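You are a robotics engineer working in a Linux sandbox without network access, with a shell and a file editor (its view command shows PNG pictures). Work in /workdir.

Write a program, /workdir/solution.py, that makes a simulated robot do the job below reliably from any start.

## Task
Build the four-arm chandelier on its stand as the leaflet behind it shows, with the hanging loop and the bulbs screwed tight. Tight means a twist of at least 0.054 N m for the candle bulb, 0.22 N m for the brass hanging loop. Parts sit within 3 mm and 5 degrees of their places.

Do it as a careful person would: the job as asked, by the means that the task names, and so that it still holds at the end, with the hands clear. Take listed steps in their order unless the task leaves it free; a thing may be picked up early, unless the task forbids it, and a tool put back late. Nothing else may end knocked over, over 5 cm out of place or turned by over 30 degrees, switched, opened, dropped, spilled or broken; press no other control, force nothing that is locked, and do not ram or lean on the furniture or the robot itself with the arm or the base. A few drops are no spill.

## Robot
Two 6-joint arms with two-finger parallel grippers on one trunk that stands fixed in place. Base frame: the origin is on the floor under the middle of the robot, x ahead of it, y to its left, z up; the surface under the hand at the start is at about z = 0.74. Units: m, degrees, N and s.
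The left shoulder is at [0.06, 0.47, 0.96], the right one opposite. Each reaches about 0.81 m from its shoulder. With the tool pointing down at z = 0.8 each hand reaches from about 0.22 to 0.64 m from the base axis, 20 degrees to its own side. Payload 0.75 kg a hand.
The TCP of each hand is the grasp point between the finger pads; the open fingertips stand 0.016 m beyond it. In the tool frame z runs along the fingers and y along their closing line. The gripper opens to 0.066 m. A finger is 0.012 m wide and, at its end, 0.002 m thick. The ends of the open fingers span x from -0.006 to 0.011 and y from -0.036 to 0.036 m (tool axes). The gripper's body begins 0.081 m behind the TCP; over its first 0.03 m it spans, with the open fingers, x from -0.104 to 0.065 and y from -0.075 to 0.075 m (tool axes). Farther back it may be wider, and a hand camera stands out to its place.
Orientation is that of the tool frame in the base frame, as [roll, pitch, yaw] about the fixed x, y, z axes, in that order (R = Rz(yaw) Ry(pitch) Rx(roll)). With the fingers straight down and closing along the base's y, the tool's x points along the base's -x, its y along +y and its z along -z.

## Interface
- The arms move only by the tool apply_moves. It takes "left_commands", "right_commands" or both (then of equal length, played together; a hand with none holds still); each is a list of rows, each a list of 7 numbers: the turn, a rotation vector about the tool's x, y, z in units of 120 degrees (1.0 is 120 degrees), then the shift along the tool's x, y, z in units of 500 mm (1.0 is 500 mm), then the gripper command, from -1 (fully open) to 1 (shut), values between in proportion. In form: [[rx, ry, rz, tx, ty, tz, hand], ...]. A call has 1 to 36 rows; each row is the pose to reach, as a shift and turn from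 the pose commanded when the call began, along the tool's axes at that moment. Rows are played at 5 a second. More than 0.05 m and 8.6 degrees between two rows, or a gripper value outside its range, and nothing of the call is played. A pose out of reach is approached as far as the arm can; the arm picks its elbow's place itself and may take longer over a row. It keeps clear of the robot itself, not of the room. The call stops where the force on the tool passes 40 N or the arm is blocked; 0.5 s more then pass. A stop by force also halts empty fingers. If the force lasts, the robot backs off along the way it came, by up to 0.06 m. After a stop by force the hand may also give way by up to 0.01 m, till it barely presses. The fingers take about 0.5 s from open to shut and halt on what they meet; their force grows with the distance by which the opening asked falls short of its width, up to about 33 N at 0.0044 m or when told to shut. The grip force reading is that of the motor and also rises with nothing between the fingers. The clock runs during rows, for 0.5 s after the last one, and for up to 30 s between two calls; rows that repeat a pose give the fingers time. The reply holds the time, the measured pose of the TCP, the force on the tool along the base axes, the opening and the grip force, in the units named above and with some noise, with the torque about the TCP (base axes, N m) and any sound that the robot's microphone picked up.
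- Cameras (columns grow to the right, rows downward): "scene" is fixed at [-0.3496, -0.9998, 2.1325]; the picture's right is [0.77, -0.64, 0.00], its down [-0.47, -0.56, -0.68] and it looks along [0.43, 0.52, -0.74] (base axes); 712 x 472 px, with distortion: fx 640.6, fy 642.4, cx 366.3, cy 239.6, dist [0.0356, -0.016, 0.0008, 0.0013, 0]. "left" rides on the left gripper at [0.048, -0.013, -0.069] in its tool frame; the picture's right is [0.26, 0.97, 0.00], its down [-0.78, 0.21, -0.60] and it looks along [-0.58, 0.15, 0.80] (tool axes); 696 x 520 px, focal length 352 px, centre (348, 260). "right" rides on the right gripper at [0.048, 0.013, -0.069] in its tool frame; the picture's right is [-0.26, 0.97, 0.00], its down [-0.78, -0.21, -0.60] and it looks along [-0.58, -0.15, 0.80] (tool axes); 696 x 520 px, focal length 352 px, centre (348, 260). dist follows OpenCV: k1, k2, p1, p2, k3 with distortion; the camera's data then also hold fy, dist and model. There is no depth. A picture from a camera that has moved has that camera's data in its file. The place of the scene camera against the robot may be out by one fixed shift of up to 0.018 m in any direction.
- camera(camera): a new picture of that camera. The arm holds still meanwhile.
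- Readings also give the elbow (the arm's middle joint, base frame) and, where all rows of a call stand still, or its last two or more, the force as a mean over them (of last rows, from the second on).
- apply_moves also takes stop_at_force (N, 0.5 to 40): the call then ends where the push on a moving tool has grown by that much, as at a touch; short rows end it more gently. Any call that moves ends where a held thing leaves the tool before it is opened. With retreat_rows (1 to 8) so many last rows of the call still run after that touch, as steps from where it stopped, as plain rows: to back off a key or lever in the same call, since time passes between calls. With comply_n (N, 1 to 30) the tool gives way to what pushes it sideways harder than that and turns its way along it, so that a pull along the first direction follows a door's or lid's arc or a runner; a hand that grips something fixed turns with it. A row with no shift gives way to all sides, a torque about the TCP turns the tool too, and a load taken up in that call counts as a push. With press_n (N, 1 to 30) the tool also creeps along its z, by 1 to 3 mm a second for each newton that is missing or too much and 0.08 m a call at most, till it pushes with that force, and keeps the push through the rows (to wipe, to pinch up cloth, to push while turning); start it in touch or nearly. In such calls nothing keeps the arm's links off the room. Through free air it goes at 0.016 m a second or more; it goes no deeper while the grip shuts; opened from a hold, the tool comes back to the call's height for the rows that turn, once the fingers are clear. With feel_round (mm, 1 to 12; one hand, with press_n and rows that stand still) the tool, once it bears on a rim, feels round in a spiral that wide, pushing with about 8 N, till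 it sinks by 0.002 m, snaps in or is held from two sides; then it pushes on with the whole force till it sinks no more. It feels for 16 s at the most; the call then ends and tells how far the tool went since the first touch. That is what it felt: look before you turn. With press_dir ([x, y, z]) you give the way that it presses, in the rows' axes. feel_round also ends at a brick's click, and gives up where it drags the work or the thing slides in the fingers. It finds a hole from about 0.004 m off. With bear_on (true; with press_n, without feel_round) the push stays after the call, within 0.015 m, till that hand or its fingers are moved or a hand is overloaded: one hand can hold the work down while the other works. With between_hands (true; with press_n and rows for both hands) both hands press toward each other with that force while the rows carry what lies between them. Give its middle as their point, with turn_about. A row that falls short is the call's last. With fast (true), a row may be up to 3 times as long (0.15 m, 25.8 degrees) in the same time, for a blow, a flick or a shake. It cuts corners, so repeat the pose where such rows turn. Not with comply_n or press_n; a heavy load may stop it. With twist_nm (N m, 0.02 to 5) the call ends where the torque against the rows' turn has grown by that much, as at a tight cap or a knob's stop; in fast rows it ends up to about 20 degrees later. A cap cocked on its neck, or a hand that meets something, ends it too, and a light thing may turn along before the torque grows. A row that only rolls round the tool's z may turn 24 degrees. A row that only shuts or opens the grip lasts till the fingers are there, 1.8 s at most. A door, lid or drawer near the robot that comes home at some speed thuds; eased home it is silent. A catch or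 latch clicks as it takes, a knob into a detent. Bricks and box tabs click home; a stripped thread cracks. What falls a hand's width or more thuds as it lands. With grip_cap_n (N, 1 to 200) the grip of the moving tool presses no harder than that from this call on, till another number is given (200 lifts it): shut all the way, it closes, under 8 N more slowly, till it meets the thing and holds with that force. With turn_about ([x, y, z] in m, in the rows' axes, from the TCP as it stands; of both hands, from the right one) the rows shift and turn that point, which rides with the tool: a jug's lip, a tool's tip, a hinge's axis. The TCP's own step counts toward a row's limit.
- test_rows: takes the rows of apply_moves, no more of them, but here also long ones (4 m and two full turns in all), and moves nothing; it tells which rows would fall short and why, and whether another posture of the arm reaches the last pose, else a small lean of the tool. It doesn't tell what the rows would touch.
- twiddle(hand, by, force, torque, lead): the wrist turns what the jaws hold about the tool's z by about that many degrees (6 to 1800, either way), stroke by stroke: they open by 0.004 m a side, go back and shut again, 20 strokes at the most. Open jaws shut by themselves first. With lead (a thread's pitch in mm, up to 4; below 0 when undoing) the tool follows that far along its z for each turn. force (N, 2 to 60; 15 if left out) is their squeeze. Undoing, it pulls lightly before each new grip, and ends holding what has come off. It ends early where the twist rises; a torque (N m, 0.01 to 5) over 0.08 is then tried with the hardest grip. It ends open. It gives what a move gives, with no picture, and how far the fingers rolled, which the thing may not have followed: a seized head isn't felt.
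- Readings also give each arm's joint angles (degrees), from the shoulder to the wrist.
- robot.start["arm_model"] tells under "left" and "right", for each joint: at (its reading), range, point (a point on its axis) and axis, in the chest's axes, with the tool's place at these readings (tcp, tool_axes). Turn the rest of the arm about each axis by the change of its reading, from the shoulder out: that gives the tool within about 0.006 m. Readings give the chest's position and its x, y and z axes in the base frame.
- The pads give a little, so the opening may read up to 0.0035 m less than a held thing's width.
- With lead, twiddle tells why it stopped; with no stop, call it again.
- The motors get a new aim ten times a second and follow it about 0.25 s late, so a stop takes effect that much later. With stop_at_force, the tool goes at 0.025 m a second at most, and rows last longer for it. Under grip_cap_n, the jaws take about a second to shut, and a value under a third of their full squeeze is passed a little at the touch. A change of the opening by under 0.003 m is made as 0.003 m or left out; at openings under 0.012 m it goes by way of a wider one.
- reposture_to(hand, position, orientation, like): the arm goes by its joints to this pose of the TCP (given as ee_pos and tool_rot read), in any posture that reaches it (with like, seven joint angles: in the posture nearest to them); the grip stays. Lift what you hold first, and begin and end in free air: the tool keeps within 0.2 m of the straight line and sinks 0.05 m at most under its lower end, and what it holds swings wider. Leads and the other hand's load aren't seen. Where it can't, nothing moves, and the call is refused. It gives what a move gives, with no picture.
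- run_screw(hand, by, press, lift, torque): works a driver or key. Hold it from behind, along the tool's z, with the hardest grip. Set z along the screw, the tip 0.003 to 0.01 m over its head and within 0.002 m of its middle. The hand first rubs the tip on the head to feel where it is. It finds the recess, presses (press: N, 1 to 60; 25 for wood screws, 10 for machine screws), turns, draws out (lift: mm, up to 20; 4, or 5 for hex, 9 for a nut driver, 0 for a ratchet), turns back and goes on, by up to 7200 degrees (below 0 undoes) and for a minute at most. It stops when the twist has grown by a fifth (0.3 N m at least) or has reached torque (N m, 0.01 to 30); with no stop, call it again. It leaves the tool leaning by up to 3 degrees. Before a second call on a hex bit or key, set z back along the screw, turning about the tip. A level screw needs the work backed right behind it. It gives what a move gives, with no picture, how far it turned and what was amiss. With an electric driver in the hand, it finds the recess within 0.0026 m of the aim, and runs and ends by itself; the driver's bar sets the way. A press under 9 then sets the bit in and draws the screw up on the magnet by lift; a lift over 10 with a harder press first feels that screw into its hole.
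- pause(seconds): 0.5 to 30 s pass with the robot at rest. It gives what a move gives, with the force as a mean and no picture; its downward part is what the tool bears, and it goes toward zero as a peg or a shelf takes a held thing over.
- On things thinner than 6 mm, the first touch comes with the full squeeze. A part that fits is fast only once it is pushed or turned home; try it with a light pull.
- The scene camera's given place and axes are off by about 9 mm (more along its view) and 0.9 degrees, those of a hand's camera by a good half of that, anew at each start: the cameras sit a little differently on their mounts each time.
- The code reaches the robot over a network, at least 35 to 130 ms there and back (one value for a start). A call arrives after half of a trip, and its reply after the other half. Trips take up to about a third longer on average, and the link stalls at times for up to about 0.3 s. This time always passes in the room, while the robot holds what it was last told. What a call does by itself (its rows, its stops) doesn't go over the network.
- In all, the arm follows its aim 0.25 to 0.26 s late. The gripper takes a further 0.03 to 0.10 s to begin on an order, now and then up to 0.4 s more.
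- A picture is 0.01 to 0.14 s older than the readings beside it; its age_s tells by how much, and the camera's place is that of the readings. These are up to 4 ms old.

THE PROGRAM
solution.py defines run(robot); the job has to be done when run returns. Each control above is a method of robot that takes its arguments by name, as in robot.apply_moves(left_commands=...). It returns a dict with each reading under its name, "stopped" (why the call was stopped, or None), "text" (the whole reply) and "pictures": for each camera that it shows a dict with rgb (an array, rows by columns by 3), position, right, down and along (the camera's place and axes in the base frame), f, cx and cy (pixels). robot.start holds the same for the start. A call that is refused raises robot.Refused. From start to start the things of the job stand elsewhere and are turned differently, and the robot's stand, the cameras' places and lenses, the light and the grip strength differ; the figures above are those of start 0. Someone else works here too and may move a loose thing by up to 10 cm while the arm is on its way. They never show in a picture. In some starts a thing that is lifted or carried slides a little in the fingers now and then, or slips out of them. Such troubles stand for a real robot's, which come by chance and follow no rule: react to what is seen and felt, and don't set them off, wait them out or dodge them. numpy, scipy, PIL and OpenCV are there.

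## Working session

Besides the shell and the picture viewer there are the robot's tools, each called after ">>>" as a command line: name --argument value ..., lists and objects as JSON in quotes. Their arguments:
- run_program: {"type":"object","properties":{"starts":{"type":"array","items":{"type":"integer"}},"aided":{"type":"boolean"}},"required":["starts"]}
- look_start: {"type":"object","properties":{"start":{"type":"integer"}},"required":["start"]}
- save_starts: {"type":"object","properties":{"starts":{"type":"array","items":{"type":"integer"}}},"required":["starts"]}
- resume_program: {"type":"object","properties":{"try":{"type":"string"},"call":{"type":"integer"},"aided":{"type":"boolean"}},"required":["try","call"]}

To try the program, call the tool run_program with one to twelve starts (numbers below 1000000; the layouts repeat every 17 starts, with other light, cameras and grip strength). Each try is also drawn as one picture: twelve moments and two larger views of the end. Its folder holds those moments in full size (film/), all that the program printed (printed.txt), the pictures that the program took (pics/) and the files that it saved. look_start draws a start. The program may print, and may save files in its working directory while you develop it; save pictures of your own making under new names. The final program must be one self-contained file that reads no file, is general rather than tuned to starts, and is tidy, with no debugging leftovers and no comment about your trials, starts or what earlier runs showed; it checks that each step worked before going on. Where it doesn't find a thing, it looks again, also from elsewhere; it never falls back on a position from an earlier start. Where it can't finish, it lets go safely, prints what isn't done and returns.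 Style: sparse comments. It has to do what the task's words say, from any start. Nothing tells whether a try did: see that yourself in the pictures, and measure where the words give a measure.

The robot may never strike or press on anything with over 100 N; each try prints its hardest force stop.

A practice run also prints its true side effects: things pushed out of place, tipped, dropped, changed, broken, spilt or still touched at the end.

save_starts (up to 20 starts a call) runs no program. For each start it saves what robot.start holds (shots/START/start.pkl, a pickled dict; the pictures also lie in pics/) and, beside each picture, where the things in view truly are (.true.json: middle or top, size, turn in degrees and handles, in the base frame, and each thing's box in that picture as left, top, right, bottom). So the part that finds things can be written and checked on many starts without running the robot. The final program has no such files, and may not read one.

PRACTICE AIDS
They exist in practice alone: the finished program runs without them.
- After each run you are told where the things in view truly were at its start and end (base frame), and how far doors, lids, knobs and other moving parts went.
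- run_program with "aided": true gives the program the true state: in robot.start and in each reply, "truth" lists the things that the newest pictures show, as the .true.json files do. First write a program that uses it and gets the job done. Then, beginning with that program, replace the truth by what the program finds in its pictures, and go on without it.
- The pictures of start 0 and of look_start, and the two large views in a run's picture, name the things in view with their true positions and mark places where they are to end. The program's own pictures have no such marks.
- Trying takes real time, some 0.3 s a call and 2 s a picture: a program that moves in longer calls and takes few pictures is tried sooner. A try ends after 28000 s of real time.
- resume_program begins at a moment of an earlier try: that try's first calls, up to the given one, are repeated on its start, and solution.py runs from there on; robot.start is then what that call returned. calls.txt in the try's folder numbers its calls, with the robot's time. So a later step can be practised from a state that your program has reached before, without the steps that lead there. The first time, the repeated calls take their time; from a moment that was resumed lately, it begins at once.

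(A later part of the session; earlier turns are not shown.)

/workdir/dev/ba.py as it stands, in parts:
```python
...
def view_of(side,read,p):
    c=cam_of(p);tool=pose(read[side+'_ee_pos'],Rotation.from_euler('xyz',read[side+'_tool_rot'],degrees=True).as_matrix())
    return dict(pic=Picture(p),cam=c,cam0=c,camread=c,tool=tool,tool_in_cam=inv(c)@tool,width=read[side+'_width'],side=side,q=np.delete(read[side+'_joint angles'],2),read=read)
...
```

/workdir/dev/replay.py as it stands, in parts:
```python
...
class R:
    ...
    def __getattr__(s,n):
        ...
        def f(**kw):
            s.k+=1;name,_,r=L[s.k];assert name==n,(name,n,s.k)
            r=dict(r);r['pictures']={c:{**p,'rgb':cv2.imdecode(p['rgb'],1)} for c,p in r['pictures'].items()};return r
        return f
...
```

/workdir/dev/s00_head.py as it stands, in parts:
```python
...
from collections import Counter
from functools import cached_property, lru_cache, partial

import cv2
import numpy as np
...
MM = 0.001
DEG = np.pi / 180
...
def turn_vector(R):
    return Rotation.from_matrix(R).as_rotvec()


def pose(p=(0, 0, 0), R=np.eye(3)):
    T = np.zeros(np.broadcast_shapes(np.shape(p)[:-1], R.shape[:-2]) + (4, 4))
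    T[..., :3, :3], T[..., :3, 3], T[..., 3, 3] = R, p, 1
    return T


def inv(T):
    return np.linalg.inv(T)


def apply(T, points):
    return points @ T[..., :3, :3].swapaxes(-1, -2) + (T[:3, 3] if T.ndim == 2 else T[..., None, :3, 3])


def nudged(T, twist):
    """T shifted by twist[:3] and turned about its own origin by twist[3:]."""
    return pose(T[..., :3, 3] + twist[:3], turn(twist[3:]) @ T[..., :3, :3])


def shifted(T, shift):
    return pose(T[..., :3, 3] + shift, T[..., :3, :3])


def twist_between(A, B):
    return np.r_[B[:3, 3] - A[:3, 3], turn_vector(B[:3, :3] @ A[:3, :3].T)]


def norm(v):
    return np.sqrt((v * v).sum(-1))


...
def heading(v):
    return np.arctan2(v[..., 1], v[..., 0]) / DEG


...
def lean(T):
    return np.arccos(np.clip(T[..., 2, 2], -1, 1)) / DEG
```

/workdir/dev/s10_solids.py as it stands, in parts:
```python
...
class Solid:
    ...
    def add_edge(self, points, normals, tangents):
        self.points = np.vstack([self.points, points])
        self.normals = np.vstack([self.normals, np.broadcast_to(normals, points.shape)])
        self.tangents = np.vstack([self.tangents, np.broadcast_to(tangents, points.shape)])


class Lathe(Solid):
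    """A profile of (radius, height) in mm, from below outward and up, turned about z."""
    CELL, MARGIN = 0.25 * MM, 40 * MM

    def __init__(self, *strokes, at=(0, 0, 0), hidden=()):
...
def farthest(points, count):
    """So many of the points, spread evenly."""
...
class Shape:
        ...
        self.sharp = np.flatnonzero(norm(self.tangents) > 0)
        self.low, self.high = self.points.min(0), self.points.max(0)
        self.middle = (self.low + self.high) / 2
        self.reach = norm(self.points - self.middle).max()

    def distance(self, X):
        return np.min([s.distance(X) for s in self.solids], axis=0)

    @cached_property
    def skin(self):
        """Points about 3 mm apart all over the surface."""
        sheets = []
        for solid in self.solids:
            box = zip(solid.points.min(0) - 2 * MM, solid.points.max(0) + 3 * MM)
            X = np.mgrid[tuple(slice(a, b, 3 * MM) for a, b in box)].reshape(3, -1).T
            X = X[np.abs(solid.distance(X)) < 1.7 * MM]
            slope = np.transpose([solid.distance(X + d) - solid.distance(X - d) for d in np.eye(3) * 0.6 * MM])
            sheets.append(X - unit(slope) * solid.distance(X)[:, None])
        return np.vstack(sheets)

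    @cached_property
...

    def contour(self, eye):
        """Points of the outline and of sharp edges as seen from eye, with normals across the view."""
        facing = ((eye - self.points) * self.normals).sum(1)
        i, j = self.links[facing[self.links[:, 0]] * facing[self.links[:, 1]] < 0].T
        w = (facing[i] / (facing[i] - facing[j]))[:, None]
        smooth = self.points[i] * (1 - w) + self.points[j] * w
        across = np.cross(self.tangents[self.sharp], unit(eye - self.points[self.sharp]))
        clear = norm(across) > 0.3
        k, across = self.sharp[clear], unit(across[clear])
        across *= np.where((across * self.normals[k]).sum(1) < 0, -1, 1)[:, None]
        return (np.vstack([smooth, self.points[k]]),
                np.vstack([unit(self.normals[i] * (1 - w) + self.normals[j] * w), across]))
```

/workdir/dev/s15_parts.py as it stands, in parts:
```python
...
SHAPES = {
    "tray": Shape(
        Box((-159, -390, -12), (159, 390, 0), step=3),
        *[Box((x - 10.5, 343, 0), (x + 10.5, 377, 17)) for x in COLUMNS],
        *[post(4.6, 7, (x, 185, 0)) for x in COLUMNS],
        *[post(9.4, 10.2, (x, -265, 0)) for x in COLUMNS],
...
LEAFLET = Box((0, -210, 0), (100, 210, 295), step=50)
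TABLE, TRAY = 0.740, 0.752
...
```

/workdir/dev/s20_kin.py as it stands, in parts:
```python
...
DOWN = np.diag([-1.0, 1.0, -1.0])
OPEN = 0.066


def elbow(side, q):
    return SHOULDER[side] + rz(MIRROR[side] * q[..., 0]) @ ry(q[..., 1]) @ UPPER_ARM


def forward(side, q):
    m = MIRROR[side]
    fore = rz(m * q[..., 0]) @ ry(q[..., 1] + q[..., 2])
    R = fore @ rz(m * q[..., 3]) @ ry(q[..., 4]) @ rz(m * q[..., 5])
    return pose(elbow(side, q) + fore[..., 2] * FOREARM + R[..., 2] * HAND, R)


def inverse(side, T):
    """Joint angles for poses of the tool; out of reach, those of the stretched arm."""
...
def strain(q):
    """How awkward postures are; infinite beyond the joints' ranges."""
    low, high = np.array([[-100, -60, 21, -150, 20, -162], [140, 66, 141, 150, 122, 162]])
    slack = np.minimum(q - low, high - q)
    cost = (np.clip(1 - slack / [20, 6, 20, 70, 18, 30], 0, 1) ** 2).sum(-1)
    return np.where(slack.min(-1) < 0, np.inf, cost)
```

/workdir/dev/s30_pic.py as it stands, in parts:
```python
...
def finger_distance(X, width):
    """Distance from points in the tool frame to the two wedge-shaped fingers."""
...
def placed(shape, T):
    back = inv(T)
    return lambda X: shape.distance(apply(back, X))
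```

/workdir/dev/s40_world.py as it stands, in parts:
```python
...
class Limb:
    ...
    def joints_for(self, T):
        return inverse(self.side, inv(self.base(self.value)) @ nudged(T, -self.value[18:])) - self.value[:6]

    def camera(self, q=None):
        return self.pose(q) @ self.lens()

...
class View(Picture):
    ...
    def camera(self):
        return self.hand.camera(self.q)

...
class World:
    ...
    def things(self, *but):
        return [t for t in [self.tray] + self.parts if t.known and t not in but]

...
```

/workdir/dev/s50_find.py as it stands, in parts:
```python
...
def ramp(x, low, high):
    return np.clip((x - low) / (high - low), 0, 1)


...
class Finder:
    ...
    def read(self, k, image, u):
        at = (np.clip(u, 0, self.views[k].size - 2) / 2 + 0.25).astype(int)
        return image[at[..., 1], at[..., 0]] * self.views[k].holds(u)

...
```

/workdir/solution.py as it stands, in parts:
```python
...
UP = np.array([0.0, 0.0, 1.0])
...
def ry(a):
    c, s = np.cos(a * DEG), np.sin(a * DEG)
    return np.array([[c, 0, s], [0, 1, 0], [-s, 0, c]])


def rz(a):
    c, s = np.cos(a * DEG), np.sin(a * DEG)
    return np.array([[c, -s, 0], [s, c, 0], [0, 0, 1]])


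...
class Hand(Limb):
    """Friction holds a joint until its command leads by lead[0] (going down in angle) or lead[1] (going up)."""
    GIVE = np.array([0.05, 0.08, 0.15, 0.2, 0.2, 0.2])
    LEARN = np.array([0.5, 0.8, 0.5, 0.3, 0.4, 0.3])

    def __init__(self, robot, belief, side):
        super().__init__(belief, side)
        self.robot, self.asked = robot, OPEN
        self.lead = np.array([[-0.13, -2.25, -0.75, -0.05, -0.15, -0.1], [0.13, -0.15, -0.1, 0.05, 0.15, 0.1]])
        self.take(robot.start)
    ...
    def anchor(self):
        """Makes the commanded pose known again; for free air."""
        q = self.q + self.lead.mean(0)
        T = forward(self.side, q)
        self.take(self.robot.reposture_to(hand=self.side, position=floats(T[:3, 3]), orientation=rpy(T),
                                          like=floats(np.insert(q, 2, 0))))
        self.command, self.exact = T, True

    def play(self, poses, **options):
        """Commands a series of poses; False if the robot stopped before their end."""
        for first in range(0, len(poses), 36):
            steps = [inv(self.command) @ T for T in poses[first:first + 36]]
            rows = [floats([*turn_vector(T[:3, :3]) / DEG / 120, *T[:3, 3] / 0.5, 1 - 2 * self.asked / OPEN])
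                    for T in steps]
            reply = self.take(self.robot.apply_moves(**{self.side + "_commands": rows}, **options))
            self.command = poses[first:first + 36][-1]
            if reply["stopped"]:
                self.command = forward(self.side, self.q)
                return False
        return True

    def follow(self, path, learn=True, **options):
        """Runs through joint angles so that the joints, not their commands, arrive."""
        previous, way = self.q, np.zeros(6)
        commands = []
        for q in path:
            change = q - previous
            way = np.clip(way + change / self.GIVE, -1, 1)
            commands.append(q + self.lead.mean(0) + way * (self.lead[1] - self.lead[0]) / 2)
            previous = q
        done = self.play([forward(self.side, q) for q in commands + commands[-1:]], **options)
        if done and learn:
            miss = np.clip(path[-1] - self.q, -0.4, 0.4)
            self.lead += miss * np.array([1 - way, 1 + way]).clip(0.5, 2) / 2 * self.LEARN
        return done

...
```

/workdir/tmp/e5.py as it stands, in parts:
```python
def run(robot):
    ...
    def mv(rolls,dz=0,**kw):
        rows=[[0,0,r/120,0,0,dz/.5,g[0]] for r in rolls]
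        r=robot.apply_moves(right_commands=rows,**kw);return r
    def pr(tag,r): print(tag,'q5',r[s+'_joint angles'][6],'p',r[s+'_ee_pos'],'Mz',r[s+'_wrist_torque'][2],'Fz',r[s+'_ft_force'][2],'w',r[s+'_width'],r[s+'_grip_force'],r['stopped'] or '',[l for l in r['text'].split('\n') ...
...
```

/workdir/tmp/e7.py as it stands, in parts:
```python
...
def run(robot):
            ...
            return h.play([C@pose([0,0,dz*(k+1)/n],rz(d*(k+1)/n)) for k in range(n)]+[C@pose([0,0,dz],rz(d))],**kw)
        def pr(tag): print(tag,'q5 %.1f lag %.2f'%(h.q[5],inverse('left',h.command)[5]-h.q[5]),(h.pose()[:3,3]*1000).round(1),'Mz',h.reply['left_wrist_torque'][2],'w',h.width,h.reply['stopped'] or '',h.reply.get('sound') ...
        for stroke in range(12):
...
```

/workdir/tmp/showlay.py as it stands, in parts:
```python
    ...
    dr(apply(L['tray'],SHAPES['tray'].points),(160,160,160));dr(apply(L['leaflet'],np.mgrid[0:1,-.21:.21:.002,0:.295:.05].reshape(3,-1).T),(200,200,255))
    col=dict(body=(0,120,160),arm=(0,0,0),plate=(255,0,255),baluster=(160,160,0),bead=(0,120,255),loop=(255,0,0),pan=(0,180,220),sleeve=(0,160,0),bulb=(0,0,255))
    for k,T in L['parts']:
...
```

View /workdir/tmp/m.jpg

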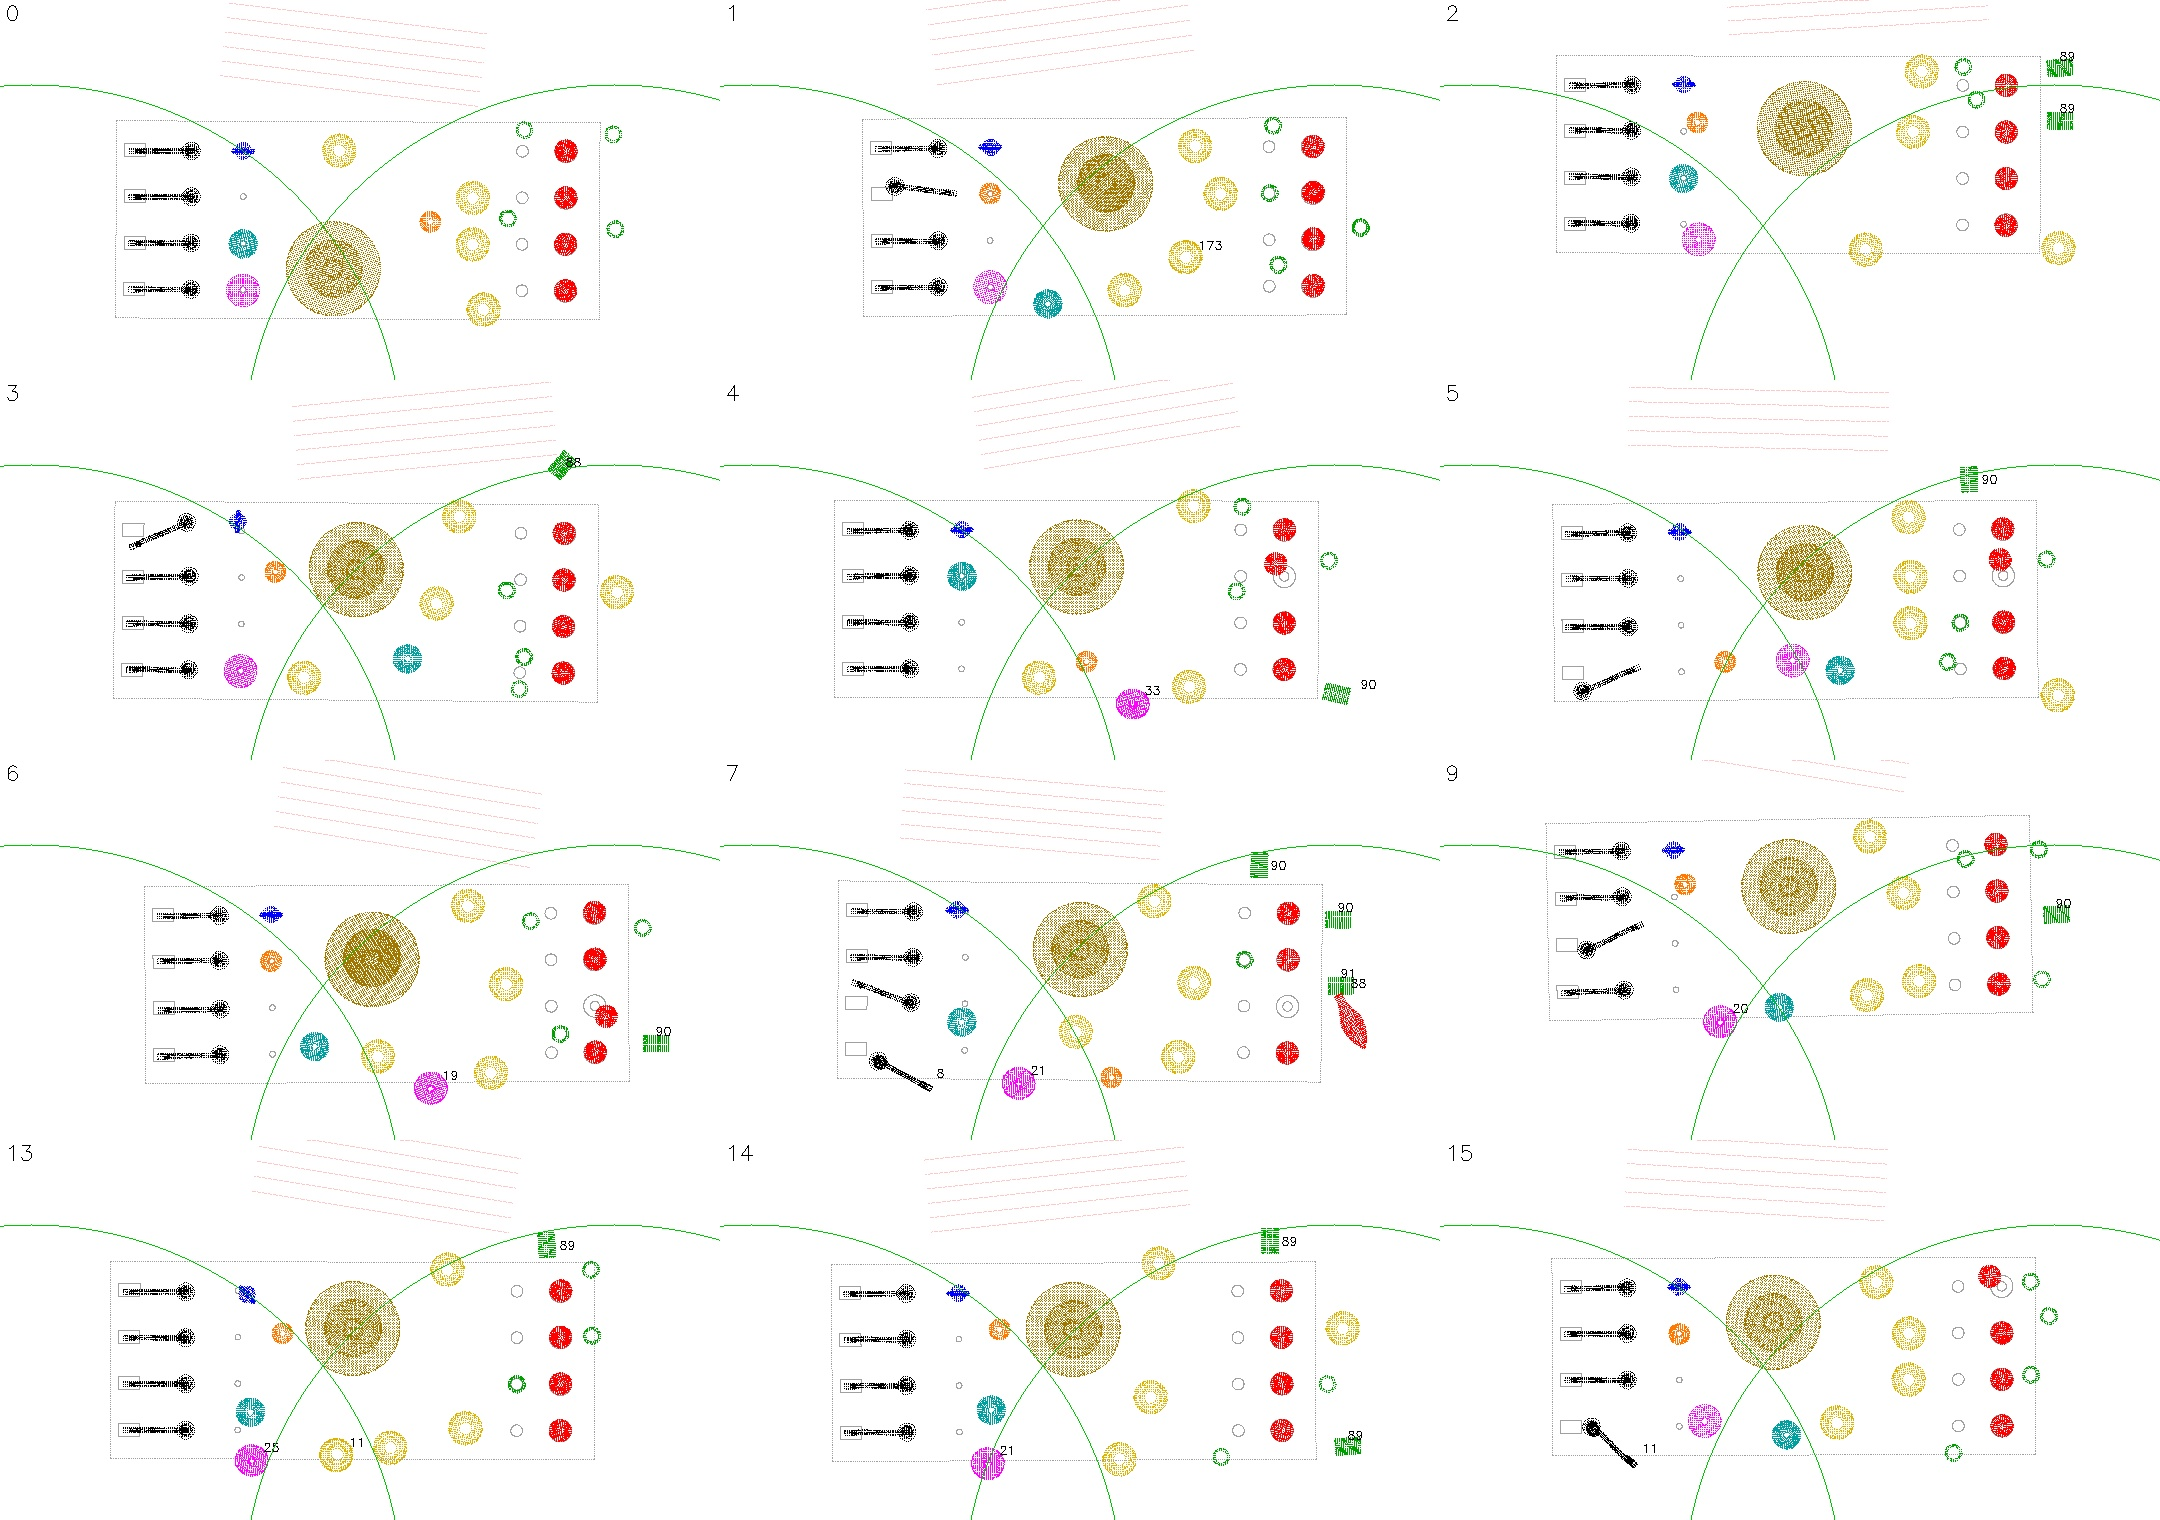

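```bash
cd /workdir; python - <<'E'
import re
p='dev/s10_solids.py';s=open(p).read()
s=s.replace('''        self.tangents = np.vstack([self.tangents, np.broadcast_to(tangents, points.shape)])

''','''        self.tangents = np.vstack([self.tangents, np.broadcast_to(tangents, points.shape)])

    @cached_property
    def corners(self):
        return np.array(list(product(*zip(self.points.min(0), self.points.max(0)))))

''',1)
s=s.replace('''    def contour(self, eye):''','''    @cached_property
    def studs(self):
        return farthest(self.skin, 50)

    def contour(self, eye):''',1)
open(p,'w').write(s)
p='dev/s00_head.py';s=open(p).read()
s=s.replace("from functools import cached_property, lru_cache, partial\n","from functools import cached_property, lru_cache, partial\nfrom itertools import product\n")
open(p,'w').write(s)
E
cat > dev/s60_hand.py <<'E'


# ---------------------------------------------------------------- moving a hand

class Trouble(Exception):
    """A step did not go as it should."""


def floats(values):
    return np.asarray(values, float).tolist()


def gripper_balls():
    """Balls (x, y, z, radius) round the shut gripper, and the side to which each goes as it opens."""
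    balls = []
    for back, count in ((1, 4), (4.5, 4), (9, 4), (15, 3), (23, 3), (34, 3), (48, 3), (65, 3), (84, 3)):
        half, margin = min(1.3 + 0.41 * back, 24) / 2, 0.4 + 0.04 * back
        front = min(8.3 + 0.21 * back + 0.5 * max(back - 35, 0), 30)
        for x, side in product(np.linspace(half - min(1.5 + 0.33 * back, 26), front - half, count), (1, -1)):
            balls.append((x, side * (half + margin - 0.4), 16 - back, half + margin, side))
    balls += [(x, y, -98, 20, 0) for x in (-10, 10) for y in range(-63, 64, 21)]
    balls += [(55, y, -80, 30, 0) for y in (-15, 15)] + [(x, 0, -130, 34, 0) for x in (-80, -40)]
    balls += [(0, 0, z, 46, 0) for z in (-135, -168, -200)]
    balls = np.array(balls)
    return balls[:, :3] * MM, balls[:, 3] * MM, balls[:, 4]


BALLS, RADII, SIDES = gripper_balls()


def opened(width):
    return BALLS + np.multiply.outer(width, np.outer(SIDES, [0, 0.5, 0]))


def gripper_distance(X, width):
    bulk = (norm(X - centre) - radius for centre, radius in zip(BALLS[SIDES == 0], RADII[SIDES == 0]))
    return reduce(np.minimum, bulk, np.maximum(finger_distance(X, width), -0.1 - X[..., 2]))


class Hand(Limb):
    """Friction holds a joint until its command leads by lead[0] (going down in angle) or lead[1] (going up)."""
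    GIVE = np.array([0.05, 0.08, 0.15, 0.2, 0.2, 0.2])
    LEARN = np.array([0.5, 0.8, 0.5, 0.3, 0.4, 0.3])

    def __init__(self, robot, belief, side):
        super().__init__(belief, side)
        self.robot, self.asked, self.cast = robot, OPEN, np.zeros(2)
        self.load, self.load_width = None, 0.0
        self.lead = np.array([[-0.13, -2.25, -0.75, -0.05, -0.15, -0.1], [0.13, -0.15, -0.1, 0.05, 0.15, 0.1]])
        self.take(robot.start)
        self.command, self.exact = forward(side, self.q + self.lead.mean(0)), False

    def take(self, reply):
        R = Rotation.from_euler("xyz", reply[self.side + "_tool_rot"], degrees=True).as_matrix()
        self.q = inverse(self.side, pose(reply[self.side + "_ee_pos"], R))
        self.width = reply[self.side + "_width"]
        self.twist = np.dot(reply[self.side + "_wrist_torque"], R[:, 2])
        return reply

    def anchor(self):
        """Makes the commanded pose known again; for free air."""
        q = self.q + self.lead.mean(0)
        T = forward(self.side, q)
        angles = Rotation.from_matrix(T[:3, :3]).as_euler("xyz", degrees=True)
        try:
            self.take(self.robot.reposture_to(hand=self.side, position=floats(T[:3, 3]), orientation=floats(angles),
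                                              like=floats(np.insert(q, 2, 0))))
        except self.robot.Refused:
            return
        self.command, self.exact = T, True

    def play(self, poses, **options):
        """Commands a series of poses; False if the robot stopped before their end."""
        steps = []
        for last, T in zip([self.command] + poses, poses):
            span = twist_between(last, T)
            rolls = np.allclose(last[:3, 2:], T[:3, 2:])
            count = int(max(norm(span[:3]) / 0.048, norm(span[3:]) / DEG / (23.5 if rolls else 8.3))) + 1
            steps += [nudged(last, span * (k + 1) / count) for k in range(count)]
        while steps:
            rows = [floats([*turn_vector(T[:3, :3]) / DEG / 120, *T[:3, 3] / 0.5, 1 - 2 * self.asked / OPEN])
                    for T in inv(self.command) @ steps[:36]]
            reply = self.take(self.robot.apply_moves(**{self.side + "_commands": rows}, **options))
            self.command, steps = steps[:36][-1], steps[36:]
            if reply["stopped"] or "as far as the arm can" in reply["text"]:
                offset = 0 if "now the measured one" in reply["text"] else self.lead.mean(0)
                self.command, self.exact = forward(self.side, self.q + offset), False
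                return False
        return True

    def follow(self, path, learn=True, **options):
        """Runs through joint angles so that the joints, not their commands, arrive."""
        way, commands = np.zeros(6), []
        for previous, q in zip([self.q, *path], path):
            way = np.clip(way + (q - previous) / self.GIVE, -1, 1)
            commands.append(q + self.lead.mean(0) + way * (self.lead[1] - self.lead[0]) / 2)
        done = self.play([forward(self.side, q) for q in commands + commands[-1:]], **options)
        if done and learn:
            miss = np.clip(path[-1] - self.q, -0.4, 0.4)
            self.lead += miss * np.array([1 - way, 1 + way]).clip(0.5, 2) / 2 * self.LEARN
        return done

    def slide(self, T, step=0.008, **options):
        start = self.pose()
        span = twist_between(start, T)
        count = int(max(norm(span[:3]) / step, norm(span[3:]) / DEG / 4)) + 1
        return self.follow([self.joints_for(nudged(start, span * (k + 1) / count)) for k in range(count)], **options)

    def settle(self, T, tolerance, step=0.008):
        for _ in range(4):
            if not self.slide(T, step):
                raise Trouble("the hand was stopped")
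            miss = twist_between(self.pose(), T)[:3]
            if norm(miss * [1, 1, 0.5]) < tolerance:
                break
        return norm(miss)

    def jaws(self, width, **options):
        self.asked = float(np.clip(width, 0, OPEN))
        self.play([self.command] * 2, **options)

    def look(self):
        return View(self, self.take(self.robot.camera(camera=self.side))["pictures"][self.side])

    def balls(self, q, width, load=None):
        """Centres and radii of balls round the gripper, the forearm and a load."""
        T, joint = self.pose(q), elbow(self.side, q)[..., None, :]
        X = apply(T, opened(width))
        forearm = joint + (X[..., -1:, :] - joint) * np.linspace(0.2, 0.8, 4)[:, None]
        studs = apply(T, apply(load.value, load.shape.studs) if load else np.zeros((0, 3)))
        return np.concatenate([X, forearm, studs], -2), np.r_[RADII, [0.046] * 4, [2 * MM] * studs.shape[-2]]
E
sed -i 's/^from functools import cached_property, lru_cache, partial$/from functools import cached_property, lru_cache, partial, reduce/' dev/s00_head.py
grep -h -o '"text": .\{0,10\}' runs/020_start0/*.txt | head -2
python - <<'E'
import pickle,glob
seen=set()
for f in sorted(glob.glob('/workdir/runs/*/log.pkl')):
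    try: L=pickle.load(open(f,'rb'))
    except Exception as e: continue
    for e in L:
        if not isinstance(e,tuple) or len(e)!=3 or not isinstance(e[2],dict): continue
        n,kw,r=e
        if 'text' not in r: continue
        import re
        t=re.sub(r'[-\d.]+','#',r['text'].split('\n')[0])[:260]
        if (n,t) not in seen: seen.add((n,t));print(f[14:25],n,'|',r['text'].split('\n')[0][:300],'|',list(r)[:0], 'left_ee_pos' in r)
E
```

```text
012_start0/ start | t: 0.0 | [] True
012_start0/ reposture_to | t: 0.8 | [] True
012_start0/ apply_moves | t: 5.1 | [] True
012_start0/ camera | taken | [] False
017_start0/ twiddle | t: 534.3 | [] True
020_start0/ start | taken | [] True
```

```bash
cd /workdir; python - <<'E'
import pickle,glob,re
seen=set()
for f in sorted(glob.glob('/workdir/runs/*/log.pkl')):
    try: L=pickle.load(open(f,'rb'))
    except Exception as e: continue
    for e in L:
        if not isinstance(e,tuple) or len(e)!=3 or not isinstance(e[2],dict): continue
        n,kw,r=e
        if 'text' not in r: continue
        for line in r['text'].split('\n'):
            t=re.sub(r'[-\d.]+','#',line)[:200]
            if t not in seen and not line.startswith(('left_','right_','chest')): seen.add(t);print(f[14:25],n,'|',line[:400])
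        if ('k',n) not in seen: seen.add(('k',n));print(n,[k for k in r if not k.startswith('right')])
E
```

```text
012_start0/ start | t: 0.0
start ['stopped', 'text', 't', 'left_ee_pos', 'left_tool_rot', 'left_ft_force', 'left_wrist_torque', 'left_width', 'left_grip_force', 'left_joint angles', 'left_elbow', 'chest position', 'chest axes', 'truth', 'pictures', 'arm_model']
reposture_to ['stopped', 'text', 't', 'left_ee_pos', 'left_tool_rot', 'left_ft_force', 'left_wrist_torque', 'left_width', 'left_grip_force', 'left_joint angles', 'left_elbow', 'chest position', 'chest axes', 'truth', 'pictures']
012_start0/ apply_moves | left joints allow a turn about the tool's z of: [170.0, -170.0]
apply_moves ['stopped', 'text', 't', 'left_ee_pos', 'left_tool_rot', 'left_ft_force', 'left_wrist_torque', 'left_width', 'left_grip_force', 'left_joint angles', 'left_elbow', "left joints allow a turn about the tool's z of", 'chest position', 'chest axes', 'truth', 'pictures']
012_start0/ apply_moves | right joints allow a turn about the tool's z of: [170.0, -170.0]
012_start0/ camera | taken
camera ['stopped', 'text', 'taken', 'truth', 'pictures']
012_start0/ apply_moves | stopped in row 5 (right hand): the held thing left the tool; the commanded pose is now the measured one
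014_start0/ apply_moves | right hand out of reach, approached as far as the arm can: row 15 (row 15: joint 4 at its end (1 is at the shoulder); short by 0.011 m and 2.0 degrees)
016_start0/ apply_moves | right hand out of reach, approached as far as the arm can: row 3 (row 3: the arm can't take that pose from this posture; short by 0.004 m and 0.0 degrees)
017_start0/ twiddle | fingers rolled: 292.0
017_start0/ twiddle | strokes: 6
017_start0/ twiddle | stopped: the twist at the wrist rose to the torque asked for
twiddle ['stopped', 'text', 't', 'left_ee_pos', 'left_tool_rot', 'left_ft_force', 'left_mean force', 'left_wrist_torque', 'left_width', 'left_grip_force', 'left_joint angles', 'left_elbow', 'chest position', 'chest axes', 'fingers rolled', 'strokes', 'truth', 'pictures']
017_start0/ twiddle | stopped: the arm has no room for the strokes
```

```bash
cd /workdir; sed -i 's/return View(self, self.take(self.robot.camera(camera=self.side))\["pictures"\]\[self.side\])/return View(self, self.robot.camera(camera=self.side)["pictures"][self.side])/' dev/s60_hand.py
cat > dev/s70_plan.py <<'E'


# ---------------------------------------------------------------- planning

SPARE, LIFT, HOVER = 10 * MM, 28 * MM, 20 * MM
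SOCKET = np.array([91.1 * MM, 0, 0])
SCREWS = {"loop": 1.5 * MM, "bulb": 2.8 * MM}
# The point gripped, the turns about z and tilts of the tool, how far beyond the TCP the point lies, and the width.
SITES = {
    "body": [((0, 0, 104), (0,), range(-60, 61, 15), 8, 9.8)],
    "arm": [((91.1, 0, 62), (60, 90, 120, 240, 270, 300), range(-90, 91, 15), 4, 18.4),
            ((7, 0, 38), (0, 180), range(-90, 91, 15), 7, 7.6), ((20, 0, 48), (0, 180), range(-90, 91, 15), 5, 7.6),
            ((0, 0, 12), (90, 270), (-105, -90, -75, 75, 90, 105), 11, 18)],
    "plate": [((0, 0, 6.4), (0,), range(-45, 46, 15), 11, 52.8), ((0, 0, 3), (0,), range(135, 226, 15), 11, 52.8)],
    "baluster": [((0, 0, 20), (0,), range(-165, 181, 15), 4, 45.8)],
    "bead": [((0, 0, 15), (0,), range(-90, 91, 15), 6, 33.7)],
    "loop": [((0, 0, 40), (0,), range(-60, 61, 15), 3, 7.2), ((0, 0, 32.3), (90,), range(-105, 106, 15), 11, 36.8),
             ((0, 0, 7), (0, 45, 90, 135), range(-90, 91, 15), 10, 26.2)],
    "pan": [((0, 0, 9), (0,), range(-60, 61, 15), 10, 54), ((0, 0, 8.5), (0,), range(135, 226, 15), 11, 54)],
    "sleeve": [((0, 0, 27), (0,), range(-90, 91, 15), 7, 27.1)],
    "bulb": [((0, 0, 53), (0,), range(-105, 106, 15), 3, 35.6)],
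}


@lru_cache(None)
def grips(kind):
    """Poses of the tool in the part's frame, and the part's width at each."""
    holds, widths = [], []
    for point, yaws, tilts, depth, width in SITES[kind]:
        for yaw, tilt in product(yaws, tilts):
            higher = 2.2 * abs(np.sin(2 * tilt * DEG)) * np.sign(90 - tilt) * (kind in ("plate", "pan"))
            aside = 0 if kind in SCREWS and tilt == 0 else 3.2
            holds.append(pose((point + UP * higher) * MM, rz(yaw) @ ry(tilt) @ DOWN) @ pose((-aside * MM, 0, -depth * MM)))
            widths.append(width * MM)
    return np.array(holds), np.array(widths)


@lru_cache(None)
def twins(kind):
    """The turns that leave a part as it was."""
    turns = pose(R=rz(np.arange(0, 360, {"arm": 360, "loop": 180}.get(kind, 15))))
    if kind in ("sleeve", "bead"):
        return np.vstack([turns, turns @ pose(UP * SHAPES[kind].high[2], DOWN)])
    return turns


def levelled(kind, T):
    """A round part's pose, turned about its axis till its y is level."""
    return T if kind in ("arm", "loop") else T @ pose(R=rz(heading(T[2, :2])))


def unease(kind, holds):
    """How ill holds suit the fitting of a part."""
    tilt = lean(holds @ pose(R=DOWN))
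    if kind in ("sleeve", "bead"):
        tilt = np.minimum(tilt, 180 - tilt)
    tip = apply(holds, np.array([[0, 0, 6 * MM]]))[:, 0]
    if kind == "arm":
        across = np.abs(holds[:, 1, 1])
        return np.where((norm(tip[:, :2] - SOCKET[:2]) < 0.012) & (tilt < 50), (tilt / 30) ** 2 + 2 * across ** 2, np.inf)
    if kind in SCREWS:
        flat = kind == "bulb" or (np.abs(holds[:, 1, 1]) > 0.9) & (tip[:, 2] > 0.025)
        return np.where((tilt < 20) & flat, (tilt / 10) ** 2, np.inf)
    return np.where(tilt < 95, (tilt / 45) ** 2, np.inf)


def backed(T, distance):
    return T @ pose((0, 0, -distance))


def spun(T, point, angle):
    """T turned about the upright through a point."""
    return pose(point) @ pose(R=rz(angle)) @ pose(-point) @ T


class Place:
    """Where a part comes to rest in the frame of a thing, and how far above that its guide begins."""

    def __init__(self, parent, T, entry=0.0, final=False):
        self.parent, self.T, self.entry, self.final = parent, T, entry, final

    def pose(self):
        return self.parent.pose() @ self.T


class Room:
    """What a hand has to keep clear of. It may come close to the ground and to the snug things."""

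    def __init__(self, world, hand, things, snug=None, ghosts=()):
        self.hand, self.items, self.floor = hand, [], snug is not None
        for thing in things:
            self.add(thing.shape.solids, thing.pose(), self.floor and (thing in snug or thing is world.tray))
        for kind, T in ghosts:
            self.add(SHAPES[kind].solids, T)
        if world.leaflet is not None:
            self.add([LEAFLET], world.leaflet)
        if hand.partner:
            other = hand.partner
            X, radii = other.balls(other.q, other.width)
            back, width, arm = inv(other.pose()), other.width, X[-4:]
            self.items.append((lambda Y: np.minimum(gripper_distance(apply(back, Y), width),
                                                    norm(Y[:, None] - arm).min(1) - 0.05) - 4 * MM,
                               X.min(0) - 0.05, X.max(0) + 0.05, False))

    def add(self, solids, T, snug=False):
        for solid in solids:
            if not getattr(solid, "flat", False):
                corners = apply(T, solid.corners)
                self.items.append((placed(solid, T), corners.min(0), corners.max(0), snug))

    def gap(self, X, radii):
        """For each set of balls, the least distance to anything, up to 25 mm."""
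        shape, radii = X.shape[:-1], np.broadcast_to(radii, X.shape[:-1]).ravel()
        X = X.reshape(-1, 3)
        low, high = (np.ascontiguousarray(X.T) + sign * (radii + 0.025) for sign in (-1, 1))
        gaps = np.minimum(X[:, 2] - radii - TABLE, 0.025)
        if self.floor:
            gaps[gaps > 0] = 0.025
        for distance, a, b, snug in self.items:
            k = np.flatnonzero((high[1] > a[1]) & (low[1] < b[1]) & (low[2] < b[2]) & (high[0] > a[0]) & (low[0] < b[0]))
            if len(k):
                d = distance(X[k]) - radii[k]
                gaps[k] = np.minimum(gaps[k], np.where(snug & (d > 0), 1, d))
        return gaps.reshape(shape).min(-1)

    def effort(self, stages, width, cost=0.0, collide=True):
        """Adds to cost how awkward and how tight it is to take the tool through the stages."""
        joints = [self.hand.joints_for(T) for T in stages]
        cost = cost + np.max([strain(q) for q in joints], axis=0)
        width, tight = np.broadcast_to(np.minimum(width, OPEN), cost.shape), np.zeros(cost.shape)
        for q in joints if collide else []:
            left = np.isfinite(cost + tight)
            for k in np.array_split(np.flatnonzero(left), left.sum() // 600 + 1):
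                gap = self.gap(*self.hand.balls(q.reshape(-1, 6)[k], width.ravel()[k]))
                tight.flat[k] = np.maximum(tight.flat[k], np.where(gap > 0, 2 * (1 - ramp(gap, 0, 0.012)) ** 2, np.inf))
        return cost + tight

    def takes(self, kind, T, cost=0.0, collide=True):
        """Costs and poses of the tool for picking a part up, by grip and by twin."""
        holds, widths = grips(kind)
        G = T[..., None, None, :, :] @ twins(kind) @ holds[:, None]
        slope = lean(G @ pose(R=DOWN))
        cost = np.reshape(cost, (-1, 1)) + np.where(slope < 80, (slope / 60) ** 2, np.inf) + 3 * G[..., 2, 1] ** 2
        stages = [G, backed(G, 0.022), backed(G, 0.045), shifted(G, UP * LIFT)]
        return self.effort(stages, widths[:, None] + SPARE, cost, collide), G

    def puts(self, kind, holds, widths, places, collide=True):
        """Costs of putting a part down by hold and by way, and the ways as (place, twin, drop)."""
        turns = pose(R=rz(np.arange(0, 360, 15))) if kind == "loop" else twins(kind)
        falls = kind not in ("arm", *SCREWS)
        ways = [(place, turn, drop) for place in places for turn in turns
                for drop in ((0, 0.012, 0.024) if falls and place.entry > 0.03 else (0,))]
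        rests = {place: place.pose() for place in places}
        T = np.array([shifted(rests[place] @ turn, UP * drop) for place, turn, drop in ways])
        rise, drops = np.array([(place.entry + HOVER - drop, drop) for place, _, drop in ways]).T
        P = T @ holds[:, None]
        stages = [P, backed(P, 0.025), shifted(P, UP * rise[:, None] / 2), shifted(P, UP * rise[:, None])]
        cost = 30 * drops + np.where(lean(P @ pose(R=DOWN)) < 95, 0, np.inf)
        if places[0].final:
            cost = cost + unease(kind, holds)[:, None]
            if kind in SCREWS:
                stages += [spun(P, T[:, :3, 3], -angle) for angle in range(30, 241, 30)]
        return self.effort(stages, widths[:, None] + SPARE, cost, collide), ways

    def route(self, goal):
        """Joint angles along a curve to the goal that keeps its distance from everything."""
        hand, rng, t = self.hand, np.random.default_rng(0), np.linspace(0, 1, 41)[:, None]
        start, width, best = hand.q, hand.width if hand.load else max(hand.width, hand.asked), (np.inf, None)
        straight = start + (goal - start) * t * t * (3 - 2 * t)
        low, high = np.minimum(JOINTS[0], start), np.maximum(JOINTS[1], start)
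        for size in (0, 6, 12, 20, 30, 42, 20, 30):
            bends = rng.normal(size=(2, 14 if size else 1, 1, 6)) * [0.45, 0.45, 0.6, 0.4, 0.5, 0.4] + [0, -1, 0.5, 0, 0.4, 0]
            paths = np.clip(straight + size * 3 * t * (1 - t) * ((1 - t) * bends[0] + t * bends[1]), low, high)
            X, radii = hand.balls(paths, width, hand.load)
            gaps = self.gap(X, radii)
            gone = np.cumsum(norm(np.diff(X, axis=1, prepend=X[:, :1]))[..., :8].mean(-1), axis=1)
            wanted = np.minimum(gaps[:, :1] - MM + 0.15 * gone, gaps[:, -1:] - MM + 0.15 * (gone[:, -1:] - gone))
            short = (np.minimum(wanted, 0.02) - gaps).max(1).clip(0)
            touches = gaps.min(1) < np.minimum(gaps[:, [0, -1]].min(1), 4 * MM) - MM
            cost = np.where(touches, np.inf, gone[:, -1] + 60 * short)
            best = min(best, (cost.min(), paths[cost.argmin()]), key=lambda entry: entry[0])
            if np.isfinite(cost.min()) and short[cost.argmin()] == 0:
                break
        if best[1] is None:
            raise Trouble("there is no free way")
        return paced(hand, best[1])


def paced(hand, path):
    """The path in rows that start and end gently."""
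    T = hand.pose(path)
    turns = norm(turn_vector(T[1:, :3, :3] @ T[:-1, :3, :3].swapaxes(1, 2))) / DEG
    rows = np.max([norm(np.diff(T[:, :3, 3], axis=0)) / (0.03 if hand.load else 0.04), turns / 7.5,
                   np.abs(np.diff(path, axis=0)).max(1) / 8], axis=0)
    marks = np.r_[0, np.cumsum(rows + 1e-6)]
    count = int(marks[-1]) + 3
    paces = np.minimum(np.minimum(np.arange(1, count + 1), np.arange(count, 0, -1)) / 2.5, 1)
    return np.transpose([np.interp(np.cumsum(paces) / paces.sum() * marks[-1], marks, q) for q in path.T])


def passes(kind, holds, widths, wanted):
    """Costs of taking a part out of the other hand by its hold, by grip and by twin, and the grips."""
    takers, spans = grips(kind)
    G = twins(kind) @ takers[:, None]
    costs = np.full((len(holds), *G.shape[:2]), np.inf)
    k = np.flatnonzero(np.isfinite(wanted))
    X = np.concatenate([apply(backed(G[k], back), opened(np.minimum(spans[k, None] + SPARE, OPEN))) for back in (0, 0.025)], -2)
    for cost, hold, width in zip(costs, holds, widths):
        gap = (gripper_distance(apply(inv(hold), X), width + SPARE) - np.tile(RADII, 2)).min(-1)
        cost[k] = wanted[k, None] + np.where(gap > 4 * MM, 3 * (1 - ramp(gap, 0, 0.03)) ** 2, np.inf)
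    return costs, G
E
python - <<'E'
p='/workdir/dev/s20_kin.py';s=open(p).read()
s=s.replace("OPEN = 0.066\n","OPEN = 0.066\nJOINTS = np.array([[-100, -60, 21, -150, 20, -162], [140, 66, 141, 150, 122, 162]])\n")
s=s.replace('''    low, high = np.array([[-100, -60, 21, -150, 20, -162], [140, 66, 141, 150, 122, 162]])
    slack = np.minimum(q - low, high - q)
''','''    slack = np.minimum(q - JOINTS[0], JOINTS[1] - q)
''')
open(p,'w').write(s)
p='/workdir/dev/s60_hand.py';s=open(p).read()
s=s.replace("self.load, self.load_width = None, 0.0","self.load, self.load_width, self.partner = None, 0.0, None")
open(p,'w').write(s)
E
```

```text
(no output)
```

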